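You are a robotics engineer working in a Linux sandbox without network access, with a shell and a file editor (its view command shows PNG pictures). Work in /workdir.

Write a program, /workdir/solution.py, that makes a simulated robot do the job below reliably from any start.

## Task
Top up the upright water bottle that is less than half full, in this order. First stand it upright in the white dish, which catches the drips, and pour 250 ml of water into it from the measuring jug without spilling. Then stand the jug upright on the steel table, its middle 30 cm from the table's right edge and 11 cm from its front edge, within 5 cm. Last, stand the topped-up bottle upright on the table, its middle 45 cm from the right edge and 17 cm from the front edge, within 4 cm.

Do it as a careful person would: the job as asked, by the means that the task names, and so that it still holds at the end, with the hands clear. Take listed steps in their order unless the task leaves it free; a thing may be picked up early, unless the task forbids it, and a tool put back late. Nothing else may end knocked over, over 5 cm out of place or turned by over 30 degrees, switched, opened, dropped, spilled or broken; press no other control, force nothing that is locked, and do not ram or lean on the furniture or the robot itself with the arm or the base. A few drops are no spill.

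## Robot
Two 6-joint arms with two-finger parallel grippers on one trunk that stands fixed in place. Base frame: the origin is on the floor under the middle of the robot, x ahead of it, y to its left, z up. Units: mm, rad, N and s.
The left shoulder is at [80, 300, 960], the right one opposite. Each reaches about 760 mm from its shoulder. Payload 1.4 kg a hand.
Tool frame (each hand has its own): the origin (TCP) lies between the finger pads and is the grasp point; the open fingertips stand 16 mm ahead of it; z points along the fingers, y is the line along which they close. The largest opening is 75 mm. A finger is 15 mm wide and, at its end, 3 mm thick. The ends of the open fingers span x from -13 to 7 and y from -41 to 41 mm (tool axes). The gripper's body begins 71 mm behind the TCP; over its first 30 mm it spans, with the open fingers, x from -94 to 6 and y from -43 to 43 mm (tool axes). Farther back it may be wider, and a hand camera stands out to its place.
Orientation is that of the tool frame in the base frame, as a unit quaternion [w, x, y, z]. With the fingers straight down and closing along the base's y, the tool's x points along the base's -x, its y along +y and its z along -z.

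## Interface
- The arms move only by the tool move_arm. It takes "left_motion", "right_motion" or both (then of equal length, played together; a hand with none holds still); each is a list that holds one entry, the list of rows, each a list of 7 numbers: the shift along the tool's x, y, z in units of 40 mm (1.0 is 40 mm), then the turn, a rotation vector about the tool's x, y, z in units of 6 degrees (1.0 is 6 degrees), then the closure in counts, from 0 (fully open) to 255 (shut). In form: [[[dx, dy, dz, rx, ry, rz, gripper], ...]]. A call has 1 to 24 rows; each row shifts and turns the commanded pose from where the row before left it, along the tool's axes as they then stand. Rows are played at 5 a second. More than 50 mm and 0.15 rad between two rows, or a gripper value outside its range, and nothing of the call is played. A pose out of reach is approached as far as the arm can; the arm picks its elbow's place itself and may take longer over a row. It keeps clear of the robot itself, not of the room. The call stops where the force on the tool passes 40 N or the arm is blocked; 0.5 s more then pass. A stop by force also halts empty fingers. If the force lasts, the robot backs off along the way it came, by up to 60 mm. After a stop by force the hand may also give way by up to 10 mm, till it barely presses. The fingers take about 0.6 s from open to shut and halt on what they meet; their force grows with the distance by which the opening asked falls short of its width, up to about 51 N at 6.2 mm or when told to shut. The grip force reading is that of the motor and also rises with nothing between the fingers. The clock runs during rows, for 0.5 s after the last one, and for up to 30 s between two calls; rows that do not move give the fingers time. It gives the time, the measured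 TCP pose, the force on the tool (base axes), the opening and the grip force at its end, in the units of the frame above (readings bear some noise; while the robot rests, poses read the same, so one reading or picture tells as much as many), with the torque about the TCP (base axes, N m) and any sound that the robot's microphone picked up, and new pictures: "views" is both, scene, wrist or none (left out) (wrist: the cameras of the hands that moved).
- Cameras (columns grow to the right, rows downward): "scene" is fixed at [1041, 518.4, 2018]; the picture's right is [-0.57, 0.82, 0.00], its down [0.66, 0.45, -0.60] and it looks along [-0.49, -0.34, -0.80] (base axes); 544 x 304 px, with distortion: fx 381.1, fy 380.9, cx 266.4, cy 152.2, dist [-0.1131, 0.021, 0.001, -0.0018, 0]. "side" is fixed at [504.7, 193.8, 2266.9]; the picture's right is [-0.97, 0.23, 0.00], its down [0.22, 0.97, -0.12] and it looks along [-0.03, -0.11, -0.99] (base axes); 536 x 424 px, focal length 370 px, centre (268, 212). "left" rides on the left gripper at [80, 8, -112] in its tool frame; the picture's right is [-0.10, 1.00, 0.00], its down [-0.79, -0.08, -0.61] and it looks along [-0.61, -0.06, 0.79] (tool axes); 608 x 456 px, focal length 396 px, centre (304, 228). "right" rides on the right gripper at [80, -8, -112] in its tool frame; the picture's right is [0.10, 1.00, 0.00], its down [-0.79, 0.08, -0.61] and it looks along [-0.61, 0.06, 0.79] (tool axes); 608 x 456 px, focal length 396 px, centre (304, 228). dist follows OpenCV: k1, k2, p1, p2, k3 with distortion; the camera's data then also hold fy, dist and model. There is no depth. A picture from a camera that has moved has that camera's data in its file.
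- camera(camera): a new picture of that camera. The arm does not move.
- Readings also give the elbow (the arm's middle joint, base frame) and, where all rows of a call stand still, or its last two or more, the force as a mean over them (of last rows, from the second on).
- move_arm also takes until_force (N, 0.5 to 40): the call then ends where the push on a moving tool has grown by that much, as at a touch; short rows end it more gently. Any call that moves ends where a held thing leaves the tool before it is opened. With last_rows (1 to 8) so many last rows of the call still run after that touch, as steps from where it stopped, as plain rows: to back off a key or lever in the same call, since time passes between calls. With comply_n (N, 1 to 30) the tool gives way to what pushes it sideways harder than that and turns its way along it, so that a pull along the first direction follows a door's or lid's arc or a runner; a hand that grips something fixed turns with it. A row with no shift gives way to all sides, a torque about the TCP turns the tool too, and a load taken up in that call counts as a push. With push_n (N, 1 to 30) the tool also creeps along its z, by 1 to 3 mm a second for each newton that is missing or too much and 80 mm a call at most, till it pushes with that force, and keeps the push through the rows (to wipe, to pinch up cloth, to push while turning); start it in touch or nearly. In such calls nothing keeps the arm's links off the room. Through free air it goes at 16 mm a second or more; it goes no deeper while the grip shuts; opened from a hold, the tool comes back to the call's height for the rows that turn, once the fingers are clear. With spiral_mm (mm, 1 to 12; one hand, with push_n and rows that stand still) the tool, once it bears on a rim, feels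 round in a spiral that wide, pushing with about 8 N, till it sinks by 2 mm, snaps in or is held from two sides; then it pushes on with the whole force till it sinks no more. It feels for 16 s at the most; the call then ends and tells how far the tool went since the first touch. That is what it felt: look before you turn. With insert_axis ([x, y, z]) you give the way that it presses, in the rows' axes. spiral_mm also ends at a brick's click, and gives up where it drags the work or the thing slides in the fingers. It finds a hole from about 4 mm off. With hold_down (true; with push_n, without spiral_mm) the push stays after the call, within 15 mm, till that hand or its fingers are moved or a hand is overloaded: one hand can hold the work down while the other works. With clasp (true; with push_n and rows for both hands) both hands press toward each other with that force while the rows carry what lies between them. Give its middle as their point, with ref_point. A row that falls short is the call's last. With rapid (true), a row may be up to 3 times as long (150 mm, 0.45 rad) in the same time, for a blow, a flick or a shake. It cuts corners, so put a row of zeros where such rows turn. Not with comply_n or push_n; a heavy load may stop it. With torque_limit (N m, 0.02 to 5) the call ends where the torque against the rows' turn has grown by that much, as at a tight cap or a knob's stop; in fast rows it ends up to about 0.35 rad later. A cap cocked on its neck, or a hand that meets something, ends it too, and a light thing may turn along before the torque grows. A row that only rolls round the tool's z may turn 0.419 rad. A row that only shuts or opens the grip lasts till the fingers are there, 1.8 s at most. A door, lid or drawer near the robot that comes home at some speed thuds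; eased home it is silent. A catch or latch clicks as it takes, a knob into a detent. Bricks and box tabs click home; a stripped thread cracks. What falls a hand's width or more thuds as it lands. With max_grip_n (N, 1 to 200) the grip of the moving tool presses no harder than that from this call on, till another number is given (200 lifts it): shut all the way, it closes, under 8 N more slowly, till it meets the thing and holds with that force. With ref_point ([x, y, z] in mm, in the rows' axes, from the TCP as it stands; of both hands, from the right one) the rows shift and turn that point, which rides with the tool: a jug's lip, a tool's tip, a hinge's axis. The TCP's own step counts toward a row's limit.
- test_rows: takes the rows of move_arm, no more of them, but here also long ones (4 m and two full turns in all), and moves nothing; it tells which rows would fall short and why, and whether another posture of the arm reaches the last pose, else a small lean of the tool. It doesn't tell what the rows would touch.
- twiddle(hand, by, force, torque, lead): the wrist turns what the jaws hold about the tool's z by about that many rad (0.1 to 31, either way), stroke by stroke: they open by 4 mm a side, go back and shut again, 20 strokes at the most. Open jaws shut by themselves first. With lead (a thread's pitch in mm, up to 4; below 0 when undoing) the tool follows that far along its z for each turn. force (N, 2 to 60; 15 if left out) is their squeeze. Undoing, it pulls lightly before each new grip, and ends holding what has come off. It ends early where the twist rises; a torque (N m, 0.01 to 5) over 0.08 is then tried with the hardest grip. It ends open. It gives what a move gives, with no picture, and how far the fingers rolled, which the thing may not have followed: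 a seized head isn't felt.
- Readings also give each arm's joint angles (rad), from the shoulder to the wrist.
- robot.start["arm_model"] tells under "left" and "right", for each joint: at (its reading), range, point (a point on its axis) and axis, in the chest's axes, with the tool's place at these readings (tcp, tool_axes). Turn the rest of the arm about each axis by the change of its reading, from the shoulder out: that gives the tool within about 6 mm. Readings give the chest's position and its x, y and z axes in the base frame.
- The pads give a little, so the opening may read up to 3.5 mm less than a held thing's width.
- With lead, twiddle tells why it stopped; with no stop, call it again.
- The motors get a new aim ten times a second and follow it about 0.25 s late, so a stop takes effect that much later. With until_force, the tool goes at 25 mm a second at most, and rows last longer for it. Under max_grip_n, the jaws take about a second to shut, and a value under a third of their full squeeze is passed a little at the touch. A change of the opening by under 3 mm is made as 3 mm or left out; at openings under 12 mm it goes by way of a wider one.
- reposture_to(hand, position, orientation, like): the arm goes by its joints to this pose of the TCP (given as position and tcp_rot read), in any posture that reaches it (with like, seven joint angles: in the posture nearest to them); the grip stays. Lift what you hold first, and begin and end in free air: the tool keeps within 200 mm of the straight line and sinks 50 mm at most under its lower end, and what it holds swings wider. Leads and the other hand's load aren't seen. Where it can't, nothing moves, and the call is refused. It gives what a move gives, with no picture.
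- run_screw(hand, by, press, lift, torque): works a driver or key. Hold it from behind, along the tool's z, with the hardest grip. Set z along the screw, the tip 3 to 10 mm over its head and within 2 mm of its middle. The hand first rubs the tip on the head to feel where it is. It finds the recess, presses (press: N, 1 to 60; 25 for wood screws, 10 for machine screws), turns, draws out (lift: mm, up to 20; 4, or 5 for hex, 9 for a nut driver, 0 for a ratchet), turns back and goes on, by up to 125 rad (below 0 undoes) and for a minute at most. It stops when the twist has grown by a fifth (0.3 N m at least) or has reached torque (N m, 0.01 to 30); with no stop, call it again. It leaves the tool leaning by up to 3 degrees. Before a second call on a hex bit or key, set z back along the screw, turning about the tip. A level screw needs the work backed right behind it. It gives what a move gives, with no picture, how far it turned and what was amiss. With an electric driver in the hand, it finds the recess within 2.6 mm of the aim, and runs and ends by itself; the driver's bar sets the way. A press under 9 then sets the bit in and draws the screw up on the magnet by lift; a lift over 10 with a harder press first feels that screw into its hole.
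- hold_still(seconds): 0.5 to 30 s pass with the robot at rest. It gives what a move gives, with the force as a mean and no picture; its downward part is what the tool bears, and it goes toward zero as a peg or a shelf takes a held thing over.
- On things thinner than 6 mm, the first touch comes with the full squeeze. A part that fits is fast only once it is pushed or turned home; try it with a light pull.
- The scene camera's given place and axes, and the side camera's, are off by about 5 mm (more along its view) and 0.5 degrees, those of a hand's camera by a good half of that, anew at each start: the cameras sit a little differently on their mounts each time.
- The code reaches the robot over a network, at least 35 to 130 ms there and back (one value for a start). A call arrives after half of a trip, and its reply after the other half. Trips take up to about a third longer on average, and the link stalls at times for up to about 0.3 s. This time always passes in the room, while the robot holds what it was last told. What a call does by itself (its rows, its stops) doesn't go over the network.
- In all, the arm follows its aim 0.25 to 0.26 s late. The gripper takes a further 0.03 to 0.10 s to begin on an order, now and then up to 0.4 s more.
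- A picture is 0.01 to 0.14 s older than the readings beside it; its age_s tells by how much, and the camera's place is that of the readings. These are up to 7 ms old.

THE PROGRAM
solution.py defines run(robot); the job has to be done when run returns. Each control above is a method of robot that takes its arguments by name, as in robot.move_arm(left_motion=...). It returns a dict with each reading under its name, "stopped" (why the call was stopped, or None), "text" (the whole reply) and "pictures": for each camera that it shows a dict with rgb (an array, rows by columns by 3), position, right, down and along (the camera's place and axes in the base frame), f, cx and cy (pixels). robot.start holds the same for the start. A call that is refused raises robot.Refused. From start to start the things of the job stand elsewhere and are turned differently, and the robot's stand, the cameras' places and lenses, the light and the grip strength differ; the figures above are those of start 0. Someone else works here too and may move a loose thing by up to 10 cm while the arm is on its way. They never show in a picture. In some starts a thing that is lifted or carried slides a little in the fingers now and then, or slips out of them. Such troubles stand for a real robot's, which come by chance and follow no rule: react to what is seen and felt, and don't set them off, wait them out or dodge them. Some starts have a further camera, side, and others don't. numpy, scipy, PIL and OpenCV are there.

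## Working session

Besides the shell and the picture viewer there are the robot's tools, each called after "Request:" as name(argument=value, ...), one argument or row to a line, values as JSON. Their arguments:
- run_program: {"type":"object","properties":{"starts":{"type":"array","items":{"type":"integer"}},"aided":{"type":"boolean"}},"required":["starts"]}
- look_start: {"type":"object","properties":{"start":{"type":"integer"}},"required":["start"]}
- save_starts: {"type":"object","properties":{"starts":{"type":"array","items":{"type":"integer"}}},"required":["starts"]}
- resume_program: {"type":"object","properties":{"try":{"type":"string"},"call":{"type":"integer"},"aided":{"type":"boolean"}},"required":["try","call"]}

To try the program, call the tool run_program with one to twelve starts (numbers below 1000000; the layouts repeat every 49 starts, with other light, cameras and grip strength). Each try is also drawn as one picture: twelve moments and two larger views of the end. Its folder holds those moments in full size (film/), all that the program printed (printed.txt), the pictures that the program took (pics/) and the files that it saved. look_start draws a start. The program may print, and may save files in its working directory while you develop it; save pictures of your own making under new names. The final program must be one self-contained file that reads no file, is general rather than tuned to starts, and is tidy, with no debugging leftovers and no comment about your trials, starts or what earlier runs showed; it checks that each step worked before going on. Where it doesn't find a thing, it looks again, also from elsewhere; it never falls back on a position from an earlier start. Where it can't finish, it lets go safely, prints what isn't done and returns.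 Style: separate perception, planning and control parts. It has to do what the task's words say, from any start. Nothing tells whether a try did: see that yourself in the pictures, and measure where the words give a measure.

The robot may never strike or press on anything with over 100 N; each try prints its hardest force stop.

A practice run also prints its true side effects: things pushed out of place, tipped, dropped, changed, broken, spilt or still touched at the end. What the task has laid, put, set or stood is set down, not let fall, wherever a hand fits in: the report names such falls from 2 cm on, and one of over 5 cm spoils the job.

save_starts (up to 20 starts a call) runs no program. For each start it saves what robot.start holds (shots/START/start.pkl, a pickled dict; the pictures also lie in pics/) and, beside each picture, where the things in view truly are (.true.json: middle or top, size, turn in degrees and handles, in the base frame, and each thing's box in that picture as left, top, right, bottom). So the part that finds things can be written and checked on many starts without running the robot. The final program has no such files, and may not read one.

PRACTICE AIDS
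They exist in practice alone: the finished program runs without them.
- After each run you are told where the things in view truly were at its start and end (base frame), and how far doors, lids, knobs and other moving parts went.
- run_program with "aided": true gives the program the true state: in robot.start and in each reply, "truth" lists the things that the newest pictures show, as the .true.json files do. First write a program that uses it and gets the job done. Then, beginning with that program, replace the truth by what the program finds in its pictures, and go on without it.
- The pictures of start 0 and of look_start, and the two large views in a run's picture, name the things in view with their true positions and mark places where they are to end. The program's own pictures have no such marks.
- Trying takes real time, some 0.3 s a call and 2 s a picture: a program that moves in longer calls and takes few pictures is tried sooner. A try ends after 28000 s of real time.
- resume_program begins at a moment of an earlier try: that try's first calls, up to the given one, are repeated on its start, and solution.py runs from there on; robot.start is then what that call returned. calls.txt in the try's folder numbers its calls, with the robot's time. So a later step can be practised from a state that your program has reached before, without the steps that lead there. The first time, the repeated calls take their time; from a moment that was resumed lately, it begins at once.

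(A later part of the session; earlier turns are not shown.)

```bash
cd /workdir && cat src/30_edges.py src/50_world.py
```

```text
# ======================================================================================
# Perception: pictures, and the fit of a shape's contours to their edges
# ======================================================================================

# The own gripper in the left hand's picture, wide open and shut (the right one is mirrored).
FINGERS_OPEN = np.array([
    [(197, 188), (158, 238), (36, 350), (25, 378), (100, 456), (207, 456), (208, 205)],
    [(403, 170), (447, 218), (557, 303), (603, 380), (560, 456), (432, 456), (397, 200)]])
FINGERS_SHUT = np.array([
    [(299, 178), (275, 228), (197, 335), (186, 362), (170, 456), (315, 456), (305, 195)],
    [(305, 178), (335, 226), (418, 318), (440, 372), (520, 456), (315, 456), (300, 195)]])
RACK = np.array([(110, 424), (305, 418), (305, 366), (590, 348), (560, 456), (110, 456)])
RACK_SHUT = np.array([(90, 412), (175, 378), (450, 356), (525, 395), (525, 456), (90, 456)])


class Picture:
    """One camera picture with its lens, the pixels not hidden by the hand, and its edges."""

    def __init__(self, name, data, opening=75.0, scale=1.0):
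        self.name = name
        self.frame = pose(data["position"], nearest_rotation(np.c_[data["right"], data["down"], data["along"]]))
        self.focal = np.array([data["f"], data.get("fy", data["f"])]) * scale
        self.centre = np.array([data["cx"], data["cy"]]) * scale - 0.5
        self.distortion = data.get("dist")
        self.rgb = cv2.resize(np.asarray(data["rgb"], np.uint8), None, fx=scale, fy=scale, interpolation=cv2.INTER_AREA)
        self.log = np.log(cv2.GaussianBlur(self.rgb.astype(np.float32), (0, 0), 0.8) + 20)
        self.clear = self._clear_pixels(opening)
        self._maps = {}

    def _clear_pixels(self, opening):
        hidden = np.zeros((456, 608), np.uint8)
        share = np.clip(opening / 75, 0, 1)
        for part in [*(FINGERS_OPEN * share + FINGERS_SHUT * (1 - share)), RACK * share + RACK_SHUT * (1 - share)]:
            cv2.fillPoly(hidden, [np.int32(part)], 1)
        hidden = cv2.flip(hidden, 1) if self.name == "right" else hidden
        hidden = cv2.dilate(hidden, cv2.getStructuringElement(cv2.MORPH_ELLIPSE, (27, 27)))
        hidden = cv2.resize(hidden, self.rgb.shape[1::-1], interpolation=cv2.INTER_NEAREST)
        hidden[:3], hidden[-3:], hidden[:, :3], hidden[:, -3:] = 1, 1, 1, 1
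        return hidden == 0

    def pixels(self, points):
        """Where points, given in the camera's frame, show."""
        xy = points[..., :2] / np.maximum(points[..., 2:], 1.0)
        if self.distortion is not None:
            k1, k2, p1, p2, k3 = self.distortion
            x, y = xy[..., 0], xy[..., 1]
            r2 = np.minimum(x * x + y * y, 1.5)
            scale = 1 + r2 * (k1 + r2 * (k2 + r2 * k3))
            xy = np.stack([x * scale + 2 * p1 * x * y + p2 * (r2 + 2 * x * x),
                           y * scale + 2 * p2 * x * y + p1 * (r2 + 2 * y * y)], -1)
        return xy * self.focal + self.centre

    def lookup(self, image, pixels):
        """The nearest pixel's value; the border's for what lies outside."""
        rows, columns = self.clear.shape
        return image[..., np.clip(np.rint(pixels[..., 1]), 0, rows - 1).astype(int),
                     np.clip(np.rint(pixels[..., 0]), 0, columns - 1).astype(int)]

    def sees(self, points, blockers=()):
        """Which points show. blockers are (solid, pose in the camera's frame) pairs."""
        seen = (points[..., 2] > 30) & self.lookup(self.clear, self.pixels(points))
        for solid, frame in blockers:
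            back = inverse(frame)
            seen &= ~solid.covers(origin(back), apply(back, points.reshape(-1, 3)), margin=3).reshape(seen.shape)
        return seen

    def depth_in_view(self, points):
        """How many pixels the points show inside the clear part of the picture (below 0 outside)."""
        if "depth" not in self._maps:
            inner, outer = (cv2.distanceTransform(np.uint8(mask), cv2.DIST_L2, 3) for mask in (self.clear, ~self.clear))
            self._maps["depth"] = inner - outer
        pixels = self.pixels(points)
        beyond = norm(pixels - np.clip(pixels, 0, self.clear.shape[::-1]))
        return np.maximum(self.lookup(self._maps["depth"], pixels) - beyond, -1000) - 1000 * (points[..., 2] < 30)

    def sample(self, pixels):
        """Log colours at sub-pixel places (an array of rows by columns by 2)."""
        pixels = np.ascontiguousarray(np.clip(pixels, -9999, 9999), np.float32)
        return cv2.remap(self.log, pixels, None, cv2.INTER_LINEAR, borderMode=cv2.BORDER_REPLICATE)

    def strength(self, kinds, pixels, normals, offsets):
        """Evidence (0 to 1) for each contour point at each offset along its outward normal."""
        along = normals[:, ::-1] * (1, -1)
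        line = pixels[:, None] + offsets[:, None] * normals[:, None]

        def band(across):
            places = line + across * normals[:, None]
            return [self.sample(places + side * along[:, None]) for side in (-2, 0, 2)]

        def mean(across):
            return sum(band(across)) / 3

        before, middle, after = band(0)
        middle = (before + middle + after) / 3
        return edge_evidence(kinds[:, None], mean(-1) - mean(1), (after - before) / 2,
                             middle - mean(-2.5), middle - mean(2.5))

    def coarse_map(self, kind, sector):
        """Evidence near each pixel for a contour whose normal lies in one of 16 sectors."""
        sector %= 16 if kind in (BRIGHT, BLUE) else 8
        if (kind, sector) not in self._maps:
            normal = heading(sector * np.pi / 8)[:2]
            along = normal[::-1] * (1, -1)

            def moved(image, by):
                return cv2.warpAffine(image, np.c_[np.eye(2), -by], image.shape[1::-1],
                                      borderMode=cv2.BORDER_REPLICATE)

            before, after = moved(self.log, -2 * along), moved(self.log, 2 * along)
            mean = (before + self.log + after) / 3
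            sides = [mean - moved(mean, side * normal) for side in (-2.5, 2.5)] if kind >= RIDGE else [0, 0]
            evidence = edge_evidence(kind, moved(mean, -normal) - moved(mean, normal),
                                     (after - before) / 2, *sides)
            evidence = cv2.GaussianBlur(cv2.dilate(evidence, np.ones((3, 3))), (0, 0), 1.2)
            evidence -= 0.7 * cv2.blur(evidence, (21, 21))
            self._maps[kind, sector] = np.where(self.clear, evidence, 0.04).astype(np.float16)
        return self._maps[kind, sector]


def edge_evidence(kinds, fall, drift, over_inside, over_outside):
    """Rates colour changes across (fall) and along (drift) a contour, by the contour's kind."""
    def size(change):
        return np.sqrt(np.einsum("...c,...c->...", change, change) / 3)

    def light(change):
        return (change[..., 0] + change[..., 1] + change[..., 2]) / 3

    rules = {
        EDGE: lambda: size(fall) / 0.05,
        BRIGHT: lambda: light(fall) / 0.10,
        BLUE: lambda: np.maximum(fall[..., 2] - fall[..., 0], 0) / 0.14 + size(fall) / 0.16,
        RIDGE: lambda: np.minimum(light(over_inside), light(over_outside)) / 0.035,
        GLINT: lambda: (np.abs(light(over_inside + over_outside)) - np.abs(light(over_inside - over_outside))
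                        + 2 * size(drift)) / 0.2,
    }
    value = sum((kinds == kind) * rules[kind]() for kind in np.unique(kinds).tolist())
    value = np.maximum(value - size(drift) / 0.12, 0).astype(np.float32)
    return value / (1 + value)


class Outline:
    """The visible contour points of a shape in a picture, and how they move with its pose."""

    def __init__(self, picture, shape, frame, blockers=()):
        """frame is the shape's pose in the camera's frame."""
        points, normals, kinds = shape.contours(origin(inverse(frame)))
        seen = apply(frame, points)
        keep = picture.sees(seen, blockers)
        self.share = keep.mean() if len(keep) else 0.0
        points, self.kinds, seen = points[keep], kinds[keep], seen[keep]
        self.pixels = picture.pixels(seen)
        self.normals = unit((normals[keep] @ frame[:3, :3].T)[:, :2])
        axes = np.broadcast_to(np.eye(3), (len(seen), 3, 3))
        motion = np.concatenate([axes, np.cross(axes, points[:, None])], 1) @ frame[:3, :3].T
        steps = np.array([0.1, 0.1, 0.1, 1e-3, 1e-3, 1e-3])[:, None]
        self.flow = (picture.pixels(seen[:, None] + motion * steps) - self.pixels[:, None]) / steps

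    def coarse_scores(self, picture, steps):
        """How well the contours meet edges after each of these small steps of the pose."""
        pixels = self.pixels + np.einsum("hk,nkc->hnc", steps, self.flow)
        sectors = np.rint(np.arctan2(self.normals[:, 1], self.normals[:, 0]) * 8 / np.pi).astype(int) % 16
        total = np.zeros(len(steps))
        for kind, sector in set(zip(self.kinds.tolist(), sectors.tolist())):
            group = (self.kinds == kind) & (sectors == sector)
            total += picture.lookup(picture.coarse_map(kind, sector), pixels[:, group]).sum(1, dtype=float)
        return total / max(len(self.pixels), 1)

    def matches(self, picture, reach):
        """For each point: the offset (pixels) to the best edge within reach, and its evidence."""
        offsets = np.arange(-reach - 0.5, reach + 0.6, 0.5)
        evidence = picture.strength(self.kinds, self.pixels, self.normals, offsets)
        inner = evidence[:, 1:-1]
        peaks = inner * (inner >= evidence[:, :-2]) * (inner >= evidence[:, 2:])
        best = 1 + np.argmax(peaks * np.exp(-0.5 * (offsets[1:-1] / reach) ** 2), 1)
        low, top, high = (evidence[np.arange(len(best)), best + k] for k in (-1, 0, 1))
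        fine = np.clip(0.25 * (high - low) / np.maximum(2 * top - low - high, 1e-6), -0.25, 0.25)
        return offsets[best] + fine, peaks[np.arange(len(best)), best - 1]


Fit = namedtuple("Fit", "frame information pull score share surprise")
Fit.__doc__ = """A shape's fitted pose in the camera's frame. information and pull are the normal
equations of the edges alone, for a step from that pose; share tells how much of the contours is
in view, and surprise how many standard deviations the pose lies off the expected one."""


def refine_fit(picture, shape, expected, spread, step, blockers=(), reaches=(4, 3, 2, 1.5, 1.5)):
    """Draws a shape's contours onto the nearest edges, beginning a step off the expected pose."""
    prior = np.linalg.inv(spread)
    for reach in reaches:
        outline = Outline(picture, shape, nudged(expected, step), blockers)
        if len(outline.pixels) < 12:
            return None
        offsets, evidence = outline.matches(picture, reach)
        rows = np.einsum("nkc,nc->nk", outline.flow, outline.normals)
        change = np.zeros(6)
        for _ in range(4):
            closeness = 1 / (1 + ((offsets - rows @ change) / (0.5 * reach)) ** 2) ** 2
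            weights = evidence ** 2 * closeness * min(1.0, 100 / len(rows)) / 0.8 ** 2
            information = rows.T @ (rows * weights[:, None])
            pull = rows.T @ (weights * (offsets + rows @ step))
            change = np.linalg.solve(information + prior, pull) - step
        step = step + change
    beside = picture.strength(outline.kinds, outline.pixels, outline.normals, np.array([-8., -5., 5., 8.]))
    score = np.mean(evidence * np.sqrt(closeness)) - 0.7 * np.mean(beside)
    return Fit(nudged(expected, step), information, pull - information @ step, score, outline.share,
               np.sqrt(step @ prior @ step))


def fit_shape(picture, shape, expected, spread, blockers=(), tries=4):
    """The best fit of a shape near its expected pose (with covariance spread), or None."""
    outline = Outline(picture, shape, expected, blockers)
    if len(outline.pixels) < 12:
        return None
    rng = np.random.default_rng(0)
    root = np.linalg.cholesky(spread)
    gain = np.einsum("nkc,kj->jnc", outline.flow, root).reshape(6, -1) / np.sqrt(len(outline.pixels))
    axes, sizes, _ = np.linalg.svd(gain, full_matrices=False)
    root = root @ axes

    def rate(draws):
        return outline.coarse_scores(picture, draws @ root.T) - 0.004 * (draws ** 2).sum(-1)

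    draws = np.r_[np.zeros((1, 6)), rng.normal(size=(int(np.clip(np.prod(1 + sizes[:3]) * 3, 100, 5000)), 6))]
    draws[:, :3] *= 1.3
    scores, seeds = rate(draws), []
    for _ in range(tries):
        best = draws[np.argmax(scores)]
        scores[norm((draws - best) * sizes) < 6] = -9
        for width in (3.0, 2.0, 1.5, 1.0):
            near = best + np.r_[np.zeros((1, 6)), rng.normal(size=(80, 6)) * np.minimum(width / (sizes + 1e-9), 0.7)]
            best = near[np.argmax(rate(near))]
        if all(norm((best - seed) * sizes) > 1.5 for seed in seeds):
            seeds.append(best)
        if scores.max() == -9:
            break
    fits = [refine_fit(picture, shape, expected, spread, root @ seed, blockers) for seed in seeds]
    return max(filter(None, fits), key=lambda fit: fit.score - 0.004 * fit.surprise ** 2, default=None)


def scan(picture, shape, plane, low, high, blockers, count):
    """The likeliest poses (in the camera's frame) of a shape that stands on a part of a plane."""
    tile, found = 60, []
    offsets = lattice(np.arange(-30, 30, 4), np.arange(-30, 30, 4), (-8, 0, 8))
    for middle in lattice(*(np.arange(low[k] + tile / 2, high[k] + tile / 2, tile) for k in (0, 1))):
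        if picture.sees(apply(plane, middle + shape.skin)).mean() < 0.4:
            continue
        outline = Outline(picture, shape, plane @ pose(middle), blockers)
        scores = outline.coarse_scores(picture, np.c_[offsets, 0 * offsets]) * np.sqrt(outline.share)
        found.append((scores.max(), middle + offsets[np.argmax(scores)]))
    spots = []
    for _, spot in sorted(found, key=lambda entry: -entry[0]):
        if all(apart(spot, other) > 20 for other in spots):
            spots.append(spot)
    return [plane @ pose(spot) for spot in spots[:count]]


def tinted_share(picture, shape, frame, blockers):
    """How much of a shape's middle shows in the right colour."""
    points = apply(frame, shape.axis)
    colours = picture.sample(picture.pixels(points)[None])[0]
    blueness = colours[:, 2] - colours[:, 0]
    wrong = (blueness < shape.BLUENESS[0]) | (blueness > shape.BLUENESS[1])
    return 1 - np.mean(wrong & picture.sees(points, blockers))


YAWS = rad(np.arange(0, 360, 3))


def yaw_votes(picture, frame, blockers):
    """For the jug turned by each of YAWS about the frame's z: the evidence that its handle shows as a
    pale band, and that its rim bulges to the spout."""
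    frames = frame @ standing((0, 0, 0), YAWS)
    eyes = origin(inverse(frames))[:, None]
    points, _, reach = JUG.bar_sides(eyes)
    middles = picture.pixels(apply(frames, points))
    halves = picture.pixels(apply(frames, points + reach)) - middles
    inside = sum(picture.sample(middles + side * (halves - unit(halves))) for side in (-1, 0, 1)) / 3
    outside = np.maximum(*(picture.sample(middles + side * (halves + 2.5 * unit(halves))) for side in (-1, 1)))
    seen = picture.sees(apply(frames, points), [*blockers, (JUG, frame)])
    votes = (np.clip((inside - outside)[..., 0] / 0.1, -1, 1) * seen).mean(1)
    for shape, weight in ((JUG, 0.7), (BARE_JUG, -0.7)):
        points, directions = shape.front_rim
        normals = unit((np.cross(points - eyes, directions) @ frames[:, :3, :3].swapaxes(1, 2))[..., :2]).reshape(-1, 2)
        points = apply(frames, points).reshape(-1, 3)
        ridges = picture.strength(np.full(len(points), RIDGE), picture.pixels(points), normals, np.arange(-1.0, 2))
        votes += weight * (ridges.max(1) * picture.sees(points, blockers)).reshape(len(YAWS), -1).mean(1)
    return votes


# ======================================================================================
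# Perception: one estimate of the things' poses and of the errors of both arms
# ======================================================================================

TABLE_HEIGHT = 890.0


def variances(shift, turn):
    """The covariance of a pose from its standard deviations in mm and degrees."""
    return np.diag(np.r_[np.broadcast_to(shift, 3), rad(np.broadcast_to(turn, 3))] ** 2)


class Limb:
    """One arm: its readings, its load, and the errors of its base, joints, play and camera mount."""
    BASE, JOINTS, PLAY, MOUNT = (slice(k, k + 6) for k in range(0, 24, 6))
    PLAY_SPREAD = variances(2, 0.4)
    SPREAD = block_diag(variances(5, 0.5), np.diag(rad([0.8, 1, 1, 2.6, 2.3, 2.7]) ** 2), PLAY_SPREAD,
                        variances(2.5, 0.4))
    WRIST_DROOP, UNREAD_SAG = rad(1.5), 0.1
    FINGER_BALLS = np.array([(0, 2, 7, 9), (-6, 5, -14, 16), (-20, 4, -46, 28)])  # x, y, z, radius
    HAND_BALLS = np.array([(-44, 0, -100, 58), (83, 0, -121, 30), (35, 0, -120, 30), (-43, 0, -165, 45)])

    def __init__(self, hand, start, block):
        self.hand, self.block = hand, block
        chest = pose(start["chest position"], nearest_rotation(np.transpose(start["chest axes"])))
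        self.chain = Chain(start["arm_model"][hand], chest)
        self.shoulder = self.chain.points[0]
        self.error = np.zeros(24)
        self.error[self.JOINTS][3] = self.WRIST_DROOP
        self.weight, self.centre = 0.0, np.zeros(3)
        self.lead = 0.0  # of the command, to bear the weight
        self.read(start)
        self.lens = Picture(hand, start["pictures"][hand])
        self.mount = inverse(self.chain.forward(self.posture)[0]) @ self.lens.frame

    def read(self, reply):
        self.posture = np.array(reply[self.hand + "_joint angles"])[Chain.JOINTS]
        self.opening = reply[self.hand + "_gripper_width"]

    def _part(self, which):
        return nudged(np.eye(4), self.error[which])

    def _base(self):
        return pose(self.shoulder) @ self._part(self.BASE) @ pose(-self.shoulder)

    def _offsets(self, posture):
        sag = self.weight * self.chain.sag(posture, self.centre) if self.weight else 0
        return self.error[self.JOINTS] - self.UNREAD_SAG * sag

    def _forward(self, posture):
        posture = self.posture if posture is None else posture
        tool, points, axes = self.chain.forward(posture + self._offsets(posture))
        return self._base() @ tool @ self._part(self.PLAY), points, axes

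    def tool(self, posture=None):
        """Where the tool truly is at a read posture, by default the present one."""
        return self._forward(posture)[0]

    def camera(self, posture=None):
        return self.tool(posture) @ self.mount @ self._part(self.MOUNT)

    def solve(self, tools):
        """The postures that have to be read for these true tool poses, and their misses."""
        postures, misses = self.chain.solve(inverse(self._base()) @ tools @ inverse(self._part(self.PLAY)))
        return postures - self._offsets(postures), misses

    def balls(self, posture=None, opening=None):
        """Balls that enclose the hand and the arm."""
        tool, points, _ = self._forward(posture)
        finger = self.FINGER_BALLS + (0, (self.opening if opening is None else opening) / 2, 0, 0)
        hand = np.r_[finger, finger * (1, -1, 1, 1), self.HAND_BALLS]
        elbow, wrist = points[..., 2, :], points[..., 3, :]
        arm = [wrist + (elbow - wrist) * share for share in (0, 0.33, 0.67, 1)]
        return Balls(np.concatenate([apply(tool, hand[:, :3]), np.stack(arm, -2)], -2), np.r_[hand[:, 3], [48] * 4])

    def effects(self, on_camera):
        """How each error moves the tool, or the camera, along the room's axes."""
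        tool, points, axes = self._forward(None)
        return np.c_[adjoint(pose(self.shoulder)), np.c_[np.cross(points, axes), axes].T, adjoint(tool),
                     adjoint(self.camera()) * on_camera]


class Thing:
    """A thing's frame is given in the room, or in the tool of the limb that holds it."""

    def __init__(self, name, shape, block):
        self.name, self.shape, self.block = name, shape, block
        self.frame, self.holder = np.eye(4), None
        self.found = self.sure = False
        self.first_eye = None  # from where it was found, till a look from elsewhere confirms it

    @property
    def pose(self):
        return self.holder.tool() @ self.frame if self.holder else self.frame

    @property
    def spot(self):
        return origin(self.pose)

    def sighted(self, eye, anew):
        if anew and not self.holder:
            self.found, self.sure, self.first_eye = True, False, eye
        elif self.shape is not BARE_JUG and (self.first_eye is None or norm(eye - self.first_eye) > 80):
            self.sure, self.first_eye = True, None

    def slide(self, size):
        """The covariance of a held thing's slide, which turns it about the fingers."""
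        lever = adjoint(inverse(self.frame))
        return size ** 2 * lever @ variances((2.5, 0.5, 2.5), (1.2, 2.2, 2)) @ lever.T


class World:
    """An extended Kalman filter over the errors of the limbs and the poses of the things."""

    def __init__(self, start):
        self.limbs = {hand: Limb(hand, start, slice(24 * k, 24 * k + 24)) for k, hand in enumerate(HANDS)}
        self.table, self.dish, self.bottle, self.jug = (
            Thing(name, shape, slice(48 + 6 * k, 54 + 6 * k))
            for k, (name, shape) in enumerate([("table", TABLE), ("dish", DISH), ("bottle", BOTTLE), ("jug", BARE_JUG)]))
        self.loose = [self.dish, self.bottle, self.jug]
        self.spread = block_diag(Limb.SPREAD, Limb.SPREAD, np.eye(24))
        self.clock = start["clock"]
        self.place(self.table, pose((475, -530, TABLE_HEIGHT)), variances((80, 80, 0.2), (0.02, 0.02, 0.1)))
        self.table.found = False

    def other(self, limb):
        return next(other for other in self.limbs.values() if other is not limb)

    def held_by(self, limb):
        return next((thing for thing in self.loose if thing.holder is limb), None)

    def read(self, reply):
        """Takes new readings. As an arm moves, its play changes and its load may shift."""
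        self.clock = reply["clock"]
        for limb in self.limbs.values():
            before = limb.posture
            limb.read(reply)
            kept = np.exp(-norm(limb.posture - before) / 0.7)
            play = np.arange(len(self.spread))[limb.block][Limb.PLAY]
            limb.error[Limb.PLAY] *= kept
            self.spread[play] *= kept
            self.spread[:, play] *= kept
            self.spread[np.ix_(play, play)] += (1 - kept ** 2) * Limb.PLAY_SPREAD
            if self.held_by(limb):
                self.loosen(self.held_by(limb), (1 - kept) * self.held_by(limb).slide(0.7))

    def loosen(self, thing, spread):
        self.spread[thing.block, thing.block] += spread

    def place(self, thing, frame, spread, holder=None):
        """Sets a thing's pose anew, with no ties to the other estimates."""
        thing.frame, thing.holder, thing.found, thing.sure = frame, holder, True, holder is not None
        self.spread[thing.block], self.spread[:, thing.block] = 0, 0
        self.loosen(thing, spread)

    def stand(self, thing, spot, yaw, deviation):
        """Notes that a thing stands near this spot: on the table, or the bottle in the dish."""
        height = TABLE_HEIGHT + (DISH.FLOOR[2] if thing is self.bottle and self.over_dish(spot) else 0)
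        self.place(thing, standing((spot[0], spot[1], height), yaw), variances(
            (deviation, deviation, 0.7), (0.3, 0.3, 0.5 if thing.shape.ROUND else min(deviation, 15))))

    def turn(self, thing, yaw, deviation):
        """Notes how a standing thing is turned."""
        change = standing((0, 0, 0), yaw - yaw_of(thing.frame))
        thing.frame = thing.frame @ change
        self.spread[thing.block] = adjoint(change).T @ self.spread[thing.block]
        self.spread[:, thing.block] = self.spread[:, thing.block] @ adjoint(change)
        self.loosen(thing, variances(0, (0, 0, deviation)))

    def attach(self, thing, limb, pinched):
        """Notes that the fingers have shut on a thing, with this point of it midway between them."""
        frame = inverse(limb.tool()) @ thing.pose
        self.place(thing, shifted(frame, apply(frame, pinched) * (0, -1, 0)), variances(0.5, 0.5), limb)
        self.loosen(thing, thing.slide(1))

    def over_dish(self, spot):
        return self.dish.found and apart(spot, self.dish.spot) < DISH.SLACK + 12

    def expectation(self, limb, thing):
        """The thing's pose in the limb's camera, and how each error changes it."""
        effects = np.zeros((6, len(self.spread)))
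        effects[:, limb.block] -= limb.effects(on_camera=True)
        if thing.holder:
            effects[:, thing.holder.block] += thing.holder.effects(on_camera=False)
        effects = adjoint(inverse(thing.pose)) @ effects
        effects[:, thing.block] = np.eye(6)
        return inverse(limb.camera()) @ thing.pose, effects

    def forecast(self, limb, thing):
        """The thing's pose in the limb's camera, with its covariance."""
        frame, effects = self.expectation(limb, thing)
        return frame, effects @ self.spread @ effects.T + self._fit_spread(thing, frame)

    def _fit_spread(self, thing, frame, share=1.0):
        """The errors that all of a fit's points have in common; the distance is told by the size."""
        if thing is self.table:
            return variances(0.7, 0.15)
        spread = variances(0.5, (0.5, 0.5, 0.8 if thing.holder else 2.0))
        sight = origin(inverse(frame)) * 0.006 / max(share, 0.4) ** 2
        spread[:3, :3] += np.outer(sight, sight)
        return spread

    def absorb(self, limb, thing, fit):
        total = np.zeros(len(self.spread))
        for _ in range(3):
            frame, effects = self.expectation(limb, thing)
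            spread = effects @ self.spread @ effects.T + self._fit_spread(thing, frame, fit.share)
            gain = self.spread @ effects.T @ np.linalg.inv(np.eye(6) + fit.information @ spread)
            change = gain @ (fit.pull + fit.information @ (step_between(frame, fit.frame) + effects @ total)) - total
            total += change
            for each in self.limbs.values():
                each.error += change[each.block]
            for each in [self.table, *self.loose]:
                each.frame = nudged(each.frame, change[each.block])
        self.spread -= gain @ fit.information @ effects @ self.spread
        self.spread = (self.spread + self.spread.T) / 2
```

```bash
cd /workdir && cat src/55_lookout.py src/70_arm.py
```

```text
WORK_LOW, WORK_HIGH = np.array([10.0, 70.0, 0.0]), np.array([310.0, 850.0, 0.0])  # from the table's corner


def rating(fit):
    return fit.score * min(fit.share / 0.7, 1) ** 0.5 if fit else -1


class Gauge:
    """Reads the water level in the bottle. The water shows lighter up to the far edge of its surface."""
    LEVELS = np.arange(12.0, 212.0)
    ARC = rad(np.arange(-50, 51, 5))

    def __init__(self):
        self.votes = np.zeros(len(self.LEVELS))
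        self.first = self.level = None
        self.arcs = self.reference = self.reference_level = None

    def _arcs(self, frame):
        """For each level, the edge of the surface that shows uppermost."""
        eye = origin(inverse(frame))
        angles = bearing(eye) + np.pi * (eye[2] > self.LEVELS)[:, None] + self.ARC
        radii = BOTTLE.radius_at(self.LEVELS) - BOTTLE.WALL
        return apply(frame, heading(angles) * radii[:, None, None] + self.LEVELS[:, None, None] * UP)

    @staticmethod
    def _lightness(picture, arcs):
        return picture.sample(picture.pixels(arcs))[..., :2].mean(-1)

    @staticmethod
    def _steps(lightness):
        """How much lighter it is just below each level than just above."""
        kernel = np.r_[np.ones(5), 0, -np.ones(5)][:, None] / 5
        return cv2.filter2D(lightness, -1, kernel, borderType=cv2.BORDER_REPLICATE)

    def note(self, picture, frame, blockers):
        """Counts one more picture toward the level before pouring."""
        if self.first is None:
            arcs = self._arcs(frame)
            seen = cv2.erode(np.uint8(picture.sees(arcs, blockers)), np.ones((11, 1)))
            self.votes += np.median(self._steps(self._lightness(picture, arcs)) * seen, 1) / norm(origin(frame)) ** 2
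            self.level = self.LEVELS[np.argmax(self.votes * (self.LEVELS < 130))]

    def start(self, picture, frame):
        """Takes the picture that later ones from the same place are compared with."""
        self.first = self.level if self.first is None else self.first
        self.arcs, self.reference_level = self._arcs(frame), self.level
        self.reference = picture

    def read(self, picture):
        exposure = np.median((picture.log - self.reference.log)[::4, ::4, :2][picture.clear[::4, ::4]])
        change = self._lightness(picture, self.arcs) - self._lightness(self.reference, self.arcs) - exposure
        amounts = np.abs(np.median(change, 1))
        above = self.LEVELS > self.reference_level
        votes = np.cumsum((np.minimum(amounts, 0.14) - 0.07) * above) + 5 * self._steps(amounts[:, None])[:, 0] * above
        near = (self.LEVELS >= max(self.level - 12, self.reference_level)) & (self.LEVELS < self.level + 25)
        best = np.argmax(np.where(near, votes, -np.inf))
        self.level = self.LEVELS[best] if votes[best] > 0.3 else self.LEVELS[near][0]

    @property
    def poured(self):
        return 0.0 if self.first is None else BOTTLE.volume(self.level) - BOTTLE.volume(self.first)


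class Lookout:
    """Brings the world up to date with pictures from the hand cameras."""
    FAIR = {"table": 0.26, "dish": 0.28, "bottle": 0.2, "jug": 0.17}  # scores of a fit that is believed
    NEW = {"table": 0.33, "dish": 0.36, "bottle": 0.29, "jug": 0.23}  # ratings of one in a new place
    SURE = {"dish": 0.45, "bottle": 0.33, "jug": 0.3}  # and of one that needs no search for a better
    NUDGE = 130.0  # how far from its place a thing is sought again
    STARTLING = 4.5  # standard deviations

    def __init__(self, robot, world):
        self.robot, self.world, self.gauge = robot, world, Gauge()
        self.yaw_votes = np.zeros(len(YAWS))

    def picture(self, limb, scale=1.0):
        return Picture(limb.hand, self.robot.camera(camera=limb.hand)["pictures"][limb.hand], limb.opening, scale)

    def find_table(self, limb):
        """Seeks the table's front right corner. Tells whether it was seen."""
        world, picture = self.world, self.picture(limb)
        frame, spread = world.forecast(limb, world.table)
        spread[:2, :2] /= 4
        fit = max((fit_shape(picture, CORNER, frame @ pose(offset), spread, self._blockers(limb, world.table))
                   for offset in lattice((-60, 0, 60), (-60, 0, 60))), key=rating)
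        if rating(fit) > self.NEW["table"]:
            world.absorb(limb, world.table, fit)
            world.table.found = True
        return world.table.found

    def look(self, limb, things):
        """Takes a picture and tells which of the things it shows. Known ones go first, for they tell
        where the camera is."""
        picture = self.picture(limb)
        known, new = ([thing for thing in things if thing.found == found] for found in (True, False))
        seen = [thing for thing in known if self.locate(limb, picture, thing)]
        self.track(limb, picture, self.world.table)
        return seen + [thing for thing in new if self.locate(limb, picture, thing)]

    def glance(self, limb, thing):
        """A look at what lies right before the limb's own fingers."""
        return self.track(limb, self.picture(limb, 0.5), thing)

    def track(self, limb, picture, thing, tries=3, least=0.0):
        """Refines a thing's pose where it is expected. Gives the fit's score, or 0 if it wasn't seen there."""
        fit = self._fit_in_place(limb, picture, thing, thing.shape, tries)
        if not fit or fit.score < max(self.FAIR[thing.name], least) or fit.surprise > self.STARTLING:
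            return 0.0
        self.world.absorb(limb, thing, fit)
        return fit.score

    def locate(self, limb, picture, thing):
        """Like track, but also finds a thing that is new, has been moved or has slid in the fingers."""
        world = self.world
        if thing.sure and picture.sees(apply(inverse(limb.camera()) @ thing.pose, thing.shape.skin)).mean() < 0.35:
            return False
        shape = BARE_JUG if thing is world.jug and not thing.holder else thing.shape
        fit = self._fit_in_place(limb, picture, thing, shape, 3) if thing.found else None
        fit = None if fit and fit.share < 0.3 else fit
        anew = bool(fit) and fit.surprise > self.STARTLING
        if anew or rating(fit) < self.SURE[thing.name]:
            other = self._fit_slid(limb, picture, thing) if thing.holder else self._search(limb, picture, thing, shape)
            if rating(other) > max(rating(fit) + 0.03, self.NEW[thing.name]):
                fit = self._refit(limb, picture, thing, shape, other) if thing.found else None
                anew = rating(fit) < rating(other) - 0.04 or fit.surprise > self.STARTLING
                fit = other if anew else fit
        if rating(fit) < (self.NEW if anew else self.FAIR)[thing.name]:
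            return False
        if anew and thing.sure and not thing.holder and apart(origin(limb.camera() @ fit.frame), thing.spot) < 15:
            return True
        if anew:
            self._restart(limb, thing, fit)
        if shape is BARE_JUG:
            self._find_handle(limb, picture, fit)
            fit = self._refit(limb, picture, thing, thing.shape, fit, level=True) or fit
        world.absorb(limb, thing, fit)
        thing.sighted(origin(limb.camera()), anew)
        if thing is world.bottle and thing.sure:
            self.gauge.note(picture, inverse(limb.camera()) @ thing.pose, self._blockers(limb, thing))
        return True

    def _blockers(self, limb, thing):
        world, back = self.world, inverse(limb.camera())
        opaque = [other for other in (world.dish, world.bottle) if other.found and other is not thing]
        return [(world.other(limb).balls(), back)] + [(other.shape, back @ other.pose) for other in opaque]

    def _fit_in_place(self, limb, picture, thing, shape, tries):
        """With no tries, the contours are only drawn to the nearest edges."""
        frame, spread = self.world.forecast(limb, thing)
        blockers = self._blockers(limb, thing)
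        if not tries:
            return refine_fit(picture, shape, frame, spread, np.zeros(6), blockers)
        return fit_shape(picture, shape, frame, spread, blockers, tries)

    def _refit(self, limb, picture, thing, shape, fit, level=False):
        """A fit once more, under the present estimate. A round thing's turn is taken from that."""
        frame, spread = self.world.forecast(limb, thing)
        turn = standing((0, 0, 0), yaw_of(inverse(fit.frame) @ frame) if level or shape.ROUND else 0.0)
        return refine_fit(picture, shape, frame, spread, step_between(frame, fit.frame @ turn),
                          self._blockers(limb, thing))

    def _fit_slid(self, limb, picture, thing):
        frame, spread = self.world.forecast(limb, thing)
        return fit_shape(picture, thing.shape, frame, spread + thing.slide(3), self._blockers(limb, thing), tries=5)

    def _search(self, limb, picture, thing, shape):
        world, blockers = self.world, self._blockers(limb, thing)
        low, high = world.table.spot + WORK_LOW, world.table.spot + WORK_HIGH
        if thing.found and thing.first_eye is None:
            low, high = np.maximum(low, thing.spot - self.NUDGE), np.minimum(high, thing.spot + self.NUDGE)
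        turn = np.degrees(np.sqrt(np.linalg.eigvalsh(world.forecast(limb, world.table)[1][3:, 3:]).max()))
        fits = []
        for frame in scan(picture, shape, inverse(limb.camera()) @ pose(UP * TABLE_HEIGHT), low, high, blockers, 4):
            spread = variances(3, (turn, turn, 0.1))
            spread[:3, :3] += np.outer(*[origin(inverse(frame)) * 0.02] * 2)
            fit = fit_shape(picture, shape, frame, spread, blockers, tries=2)
            if fit and fit.share > 0.55 and tinted_share(picture, shape, fit.frame, blockers) > 0.8:
                fits.append(fit)
        return max(fits, key=rating, default=None)

    def _restart(self, limb, thing, fit):
        """Lets go of the earlier estimate of a thing's pose."""
        if thing.holder:
            self.world.loosen(thing, thing.slide(3))
            return
        frame = limb.camera() @ fit.frame
        if thing is self.world.jug:
            thing.shape, self.yaw_votes = BARE_JUG, 0 * self.yaw_votes
        self.world.stand(thing, origin(frame), yaw_of(frame), 40)

    def _find_handle(self, limb, picture, fit):
        """Notes how the standing jug is turned, once the pictures of it agree on that."""
        jug = self.world.jug
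        if jug.shape is JUG and not jug.sure:
            self.yaw_votes = 0.25 * (np.abs(wrap(YAWS - yaw_of(jug.pose))) < rad(15))
        unturned = fit.frame @ standing((0, 0, 0), -yaw_of(limb.camera() @ fit.frame))
        self.yaw_votes = 0.7 * self.yaw_votes + yaw_votes(picture, unturned, self._blockers(limb, jug))
        yaw = YAWS[np.argmax(self.yaw_votes)]
        lead = self.yaw_votes.max() - self.yaw_votes[np.abs(wrap(YAWS - yaw)) > rad(24)].max()
        if lead > 0.3 and (jug.shape is BARE_JUG or abs(wrap(yaw - yaw_of(jug.pose))) > rad(10)):
            jug.shape = JUG
            self.world.turn(jug, yaw, 5)


# ======================================================================================
# Control: the motion of one soft arm
# ======================================================================================

Pace = namedtuple("Pace", "shift turn")  # for each row
BRISK, STEADY, GENTLE = Pace(42, 0.13), Pace(18, 0.07), Pace(9, 0.04)
LADEN, STRIDING = Pace(24, 0.07), Pace(90, 0.3)  # for each reposture


class Arm:
    """Leads a limb through wanted postures. Its command runs ahead of them by the sag under the
    load and by a trim that makes up for friction."""
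    LARGEST_LEAD = 65.0  # move_arm takes a command far ahead of the tool for a blocked arm

    def __init__(self, robot, world, limb):
        self.robot, self.world, self.limb = robot, world, limb
        self.goal = self.command = limb.posture
        self.trim = np.zeros(6)
        self.closure = 0.0

    def follow(self, postures, pace, weight=None):
        """Goes through the postures, while the borne weight changes evenly to the given one."""
        limb, chain = self.limb, self.limb.chain
        weights = np.linspace(limb.weight, limb.weight if weight is None else weight, len(postures) + 1)[1:]
        if weights[-1] < limb.weight:
            trims = self.trim * (weights / limb.weight)[:, None]
        else:
            trims = np.tile(self.trim, (len(postures), 1))
        commands = postures + weights[:, None] * chain.sag(postures, limb.centre) + trims
        commands = np.r_[[self.command], np.clip(commands, chain.low, chain.high - 0.01)]
        leads = norm(origin(chain.forward(commands[1:])[0]) - origin(chain.forward(postures)[0]))
        by_rows = max(leads.max(), self.world.other(limb).lead) < self.LARGEST_LEAD
        self.goal, self.trim, limb.weight, limb.lead = postures[-1], trims[-1], weights[-1], leads[-1]
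        if by_rows:
            self._play(self._spaced(commands, pace, ease=True))
        else:
            for command in self._spaced(commands, LADEN if limb.weight else STRIDING, ease=False)[1:]:
                self._reposture(command)

    def move(self, tools, pace, weight=None):
        """Takes the tool on straight lines through these true poses."""
        corners = np.r_[[self.limb.tool(self.goal)], np.reshape(tools, (-1, 4, 4))]
        count = int(norm(np.diff(origin(corners), axis=0)).max() / 20) + 2
        before, self.limb.weight = self.limb.weight, self.limb.weight if weight is None else weight
        postures, misses = self.limb.solve(line_between(corners[:-1], corners[1:], count).reshape(-1, 4, 4))
        self.limb.weight = before
        if misses.max() > 8 or self.limb.chain.margin(postures).min() < -0.2:
            raise Setback(f"the {self.limb.hand} hand can't get there")
        self.follow(postures, pace, weight)

    def travel(self, postures):
        self.trim = np.zeros(6)
        self.follow(postures, BRISK)

    def miss(self, point=(0, 0, 0)):
        """How far a point of the tool lies off its wanted place."""
        return apply(self.limb.tool(), point) - apply(self.limb.tool(self.goal), point)

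    def take_up(self, share):
        """Adds a share of the joints' lag to the trim."""
        self.trim = np.clip(self.trim + share * (self.goal - self.limb.posture), -0.12, 0.12)

    def settle(self, tolerance, point=(0, 0, 0), rounds=3):
        for _ in range(rounds):
            if norm(self.miss(point)) < tolerance:
                return
            self.take_up(0.7)
            self.follow(self.goal[None], STEADY)

    def weigh(self):
        """The weight that the hanging load has, by how far the joints give way to it."""
        limb = self.limb
        sag = limb.chain.sag(limb.posture, limb.centre)
        return (sag * Chain.STIFFNESS) @ (self.command - limb.posture) / ((sag * Chain.STIFFNESS) @ sag)

    def open(self, width, wait=True):
        self.closure = 255 * (1 - width / 75)
        if wait:
            self._play(np.array([self.command] * 3))

    def shut(self, force):
        self.closure = 255.0
        self._play(np.array([self.command] * 6), max_grip_n=force)

    def _spaced(self, commands, pace, ease):
        """The way through the commands, cut into steps that keep the pace."""
        def at(places):
            return np.stack([np.interp(places, np.arange(len(commands)), joint) for joint in commands.T], 1)

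        places = np.linspace(0, len(commands) - 1, 40 + 4 * len(commands))
        tools = self.limb.chain.forward(at(places))[0]
        steps = step_between(tools[:-1], tools[1:])
        effort = np.r_[0, np.cumsum(np.maximum(norm(steps[:, :3]) / pace.shift, norm(steps[:, 3:]) / pace.turn) + 1e-9)]
        count = int(np.ceil(effort[-1]))
        sizes = np.r_[0.5, np.ones(count - 1), 0.5] if ease and effort[-1] > 0.5 else np.ones(count)
        return at(np.interp(np.r_[0, np.cumsum(sizes)] * effort[-1] / sizes.sum(), effort, places))

    def _play(self, commands, **options):
        tools = self.limb.chain.forward(commands)[0]
        rows = step_between(tools[:-1], tools[1:]) / np.repeat([40, rad(6)], 3)
        rows = np.c_[rows, np.full(len(rows), self.closure)].tolist()
        for first in range(0, len(rows), 24):
            motion = {self.limb.hand + "_motion": [rows[first:first + 24]]}
            self._done(self.robot.move_arm(**motion, **options), commands[min(first + 24, len(rows))])

    def _reposture(self, command):
        tool = self.limb.chain.forward(command)[0]
        self._done(self.robot.reposture_to(
            hand=self.limb.hand, position=origin(tool).tolist(), like=np.insert(command, 2, 0).tolist(),
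            orientation=np.roll(Rotation.from_matrix(tool[:3, :3]).as_quat(), 1).tolist()), command)

    def _done(self, reply, command):
        self.world.read(reply)
        self.command = command
        if reply["stopped"]:
            self.goal = self.command = self.limb.posture
            self.trim, self.limb.lead = np.zeros(6), 0.0
            raise Setback(f"the {self.limb.hand} arm stopped: {reply['stopped']}")
```

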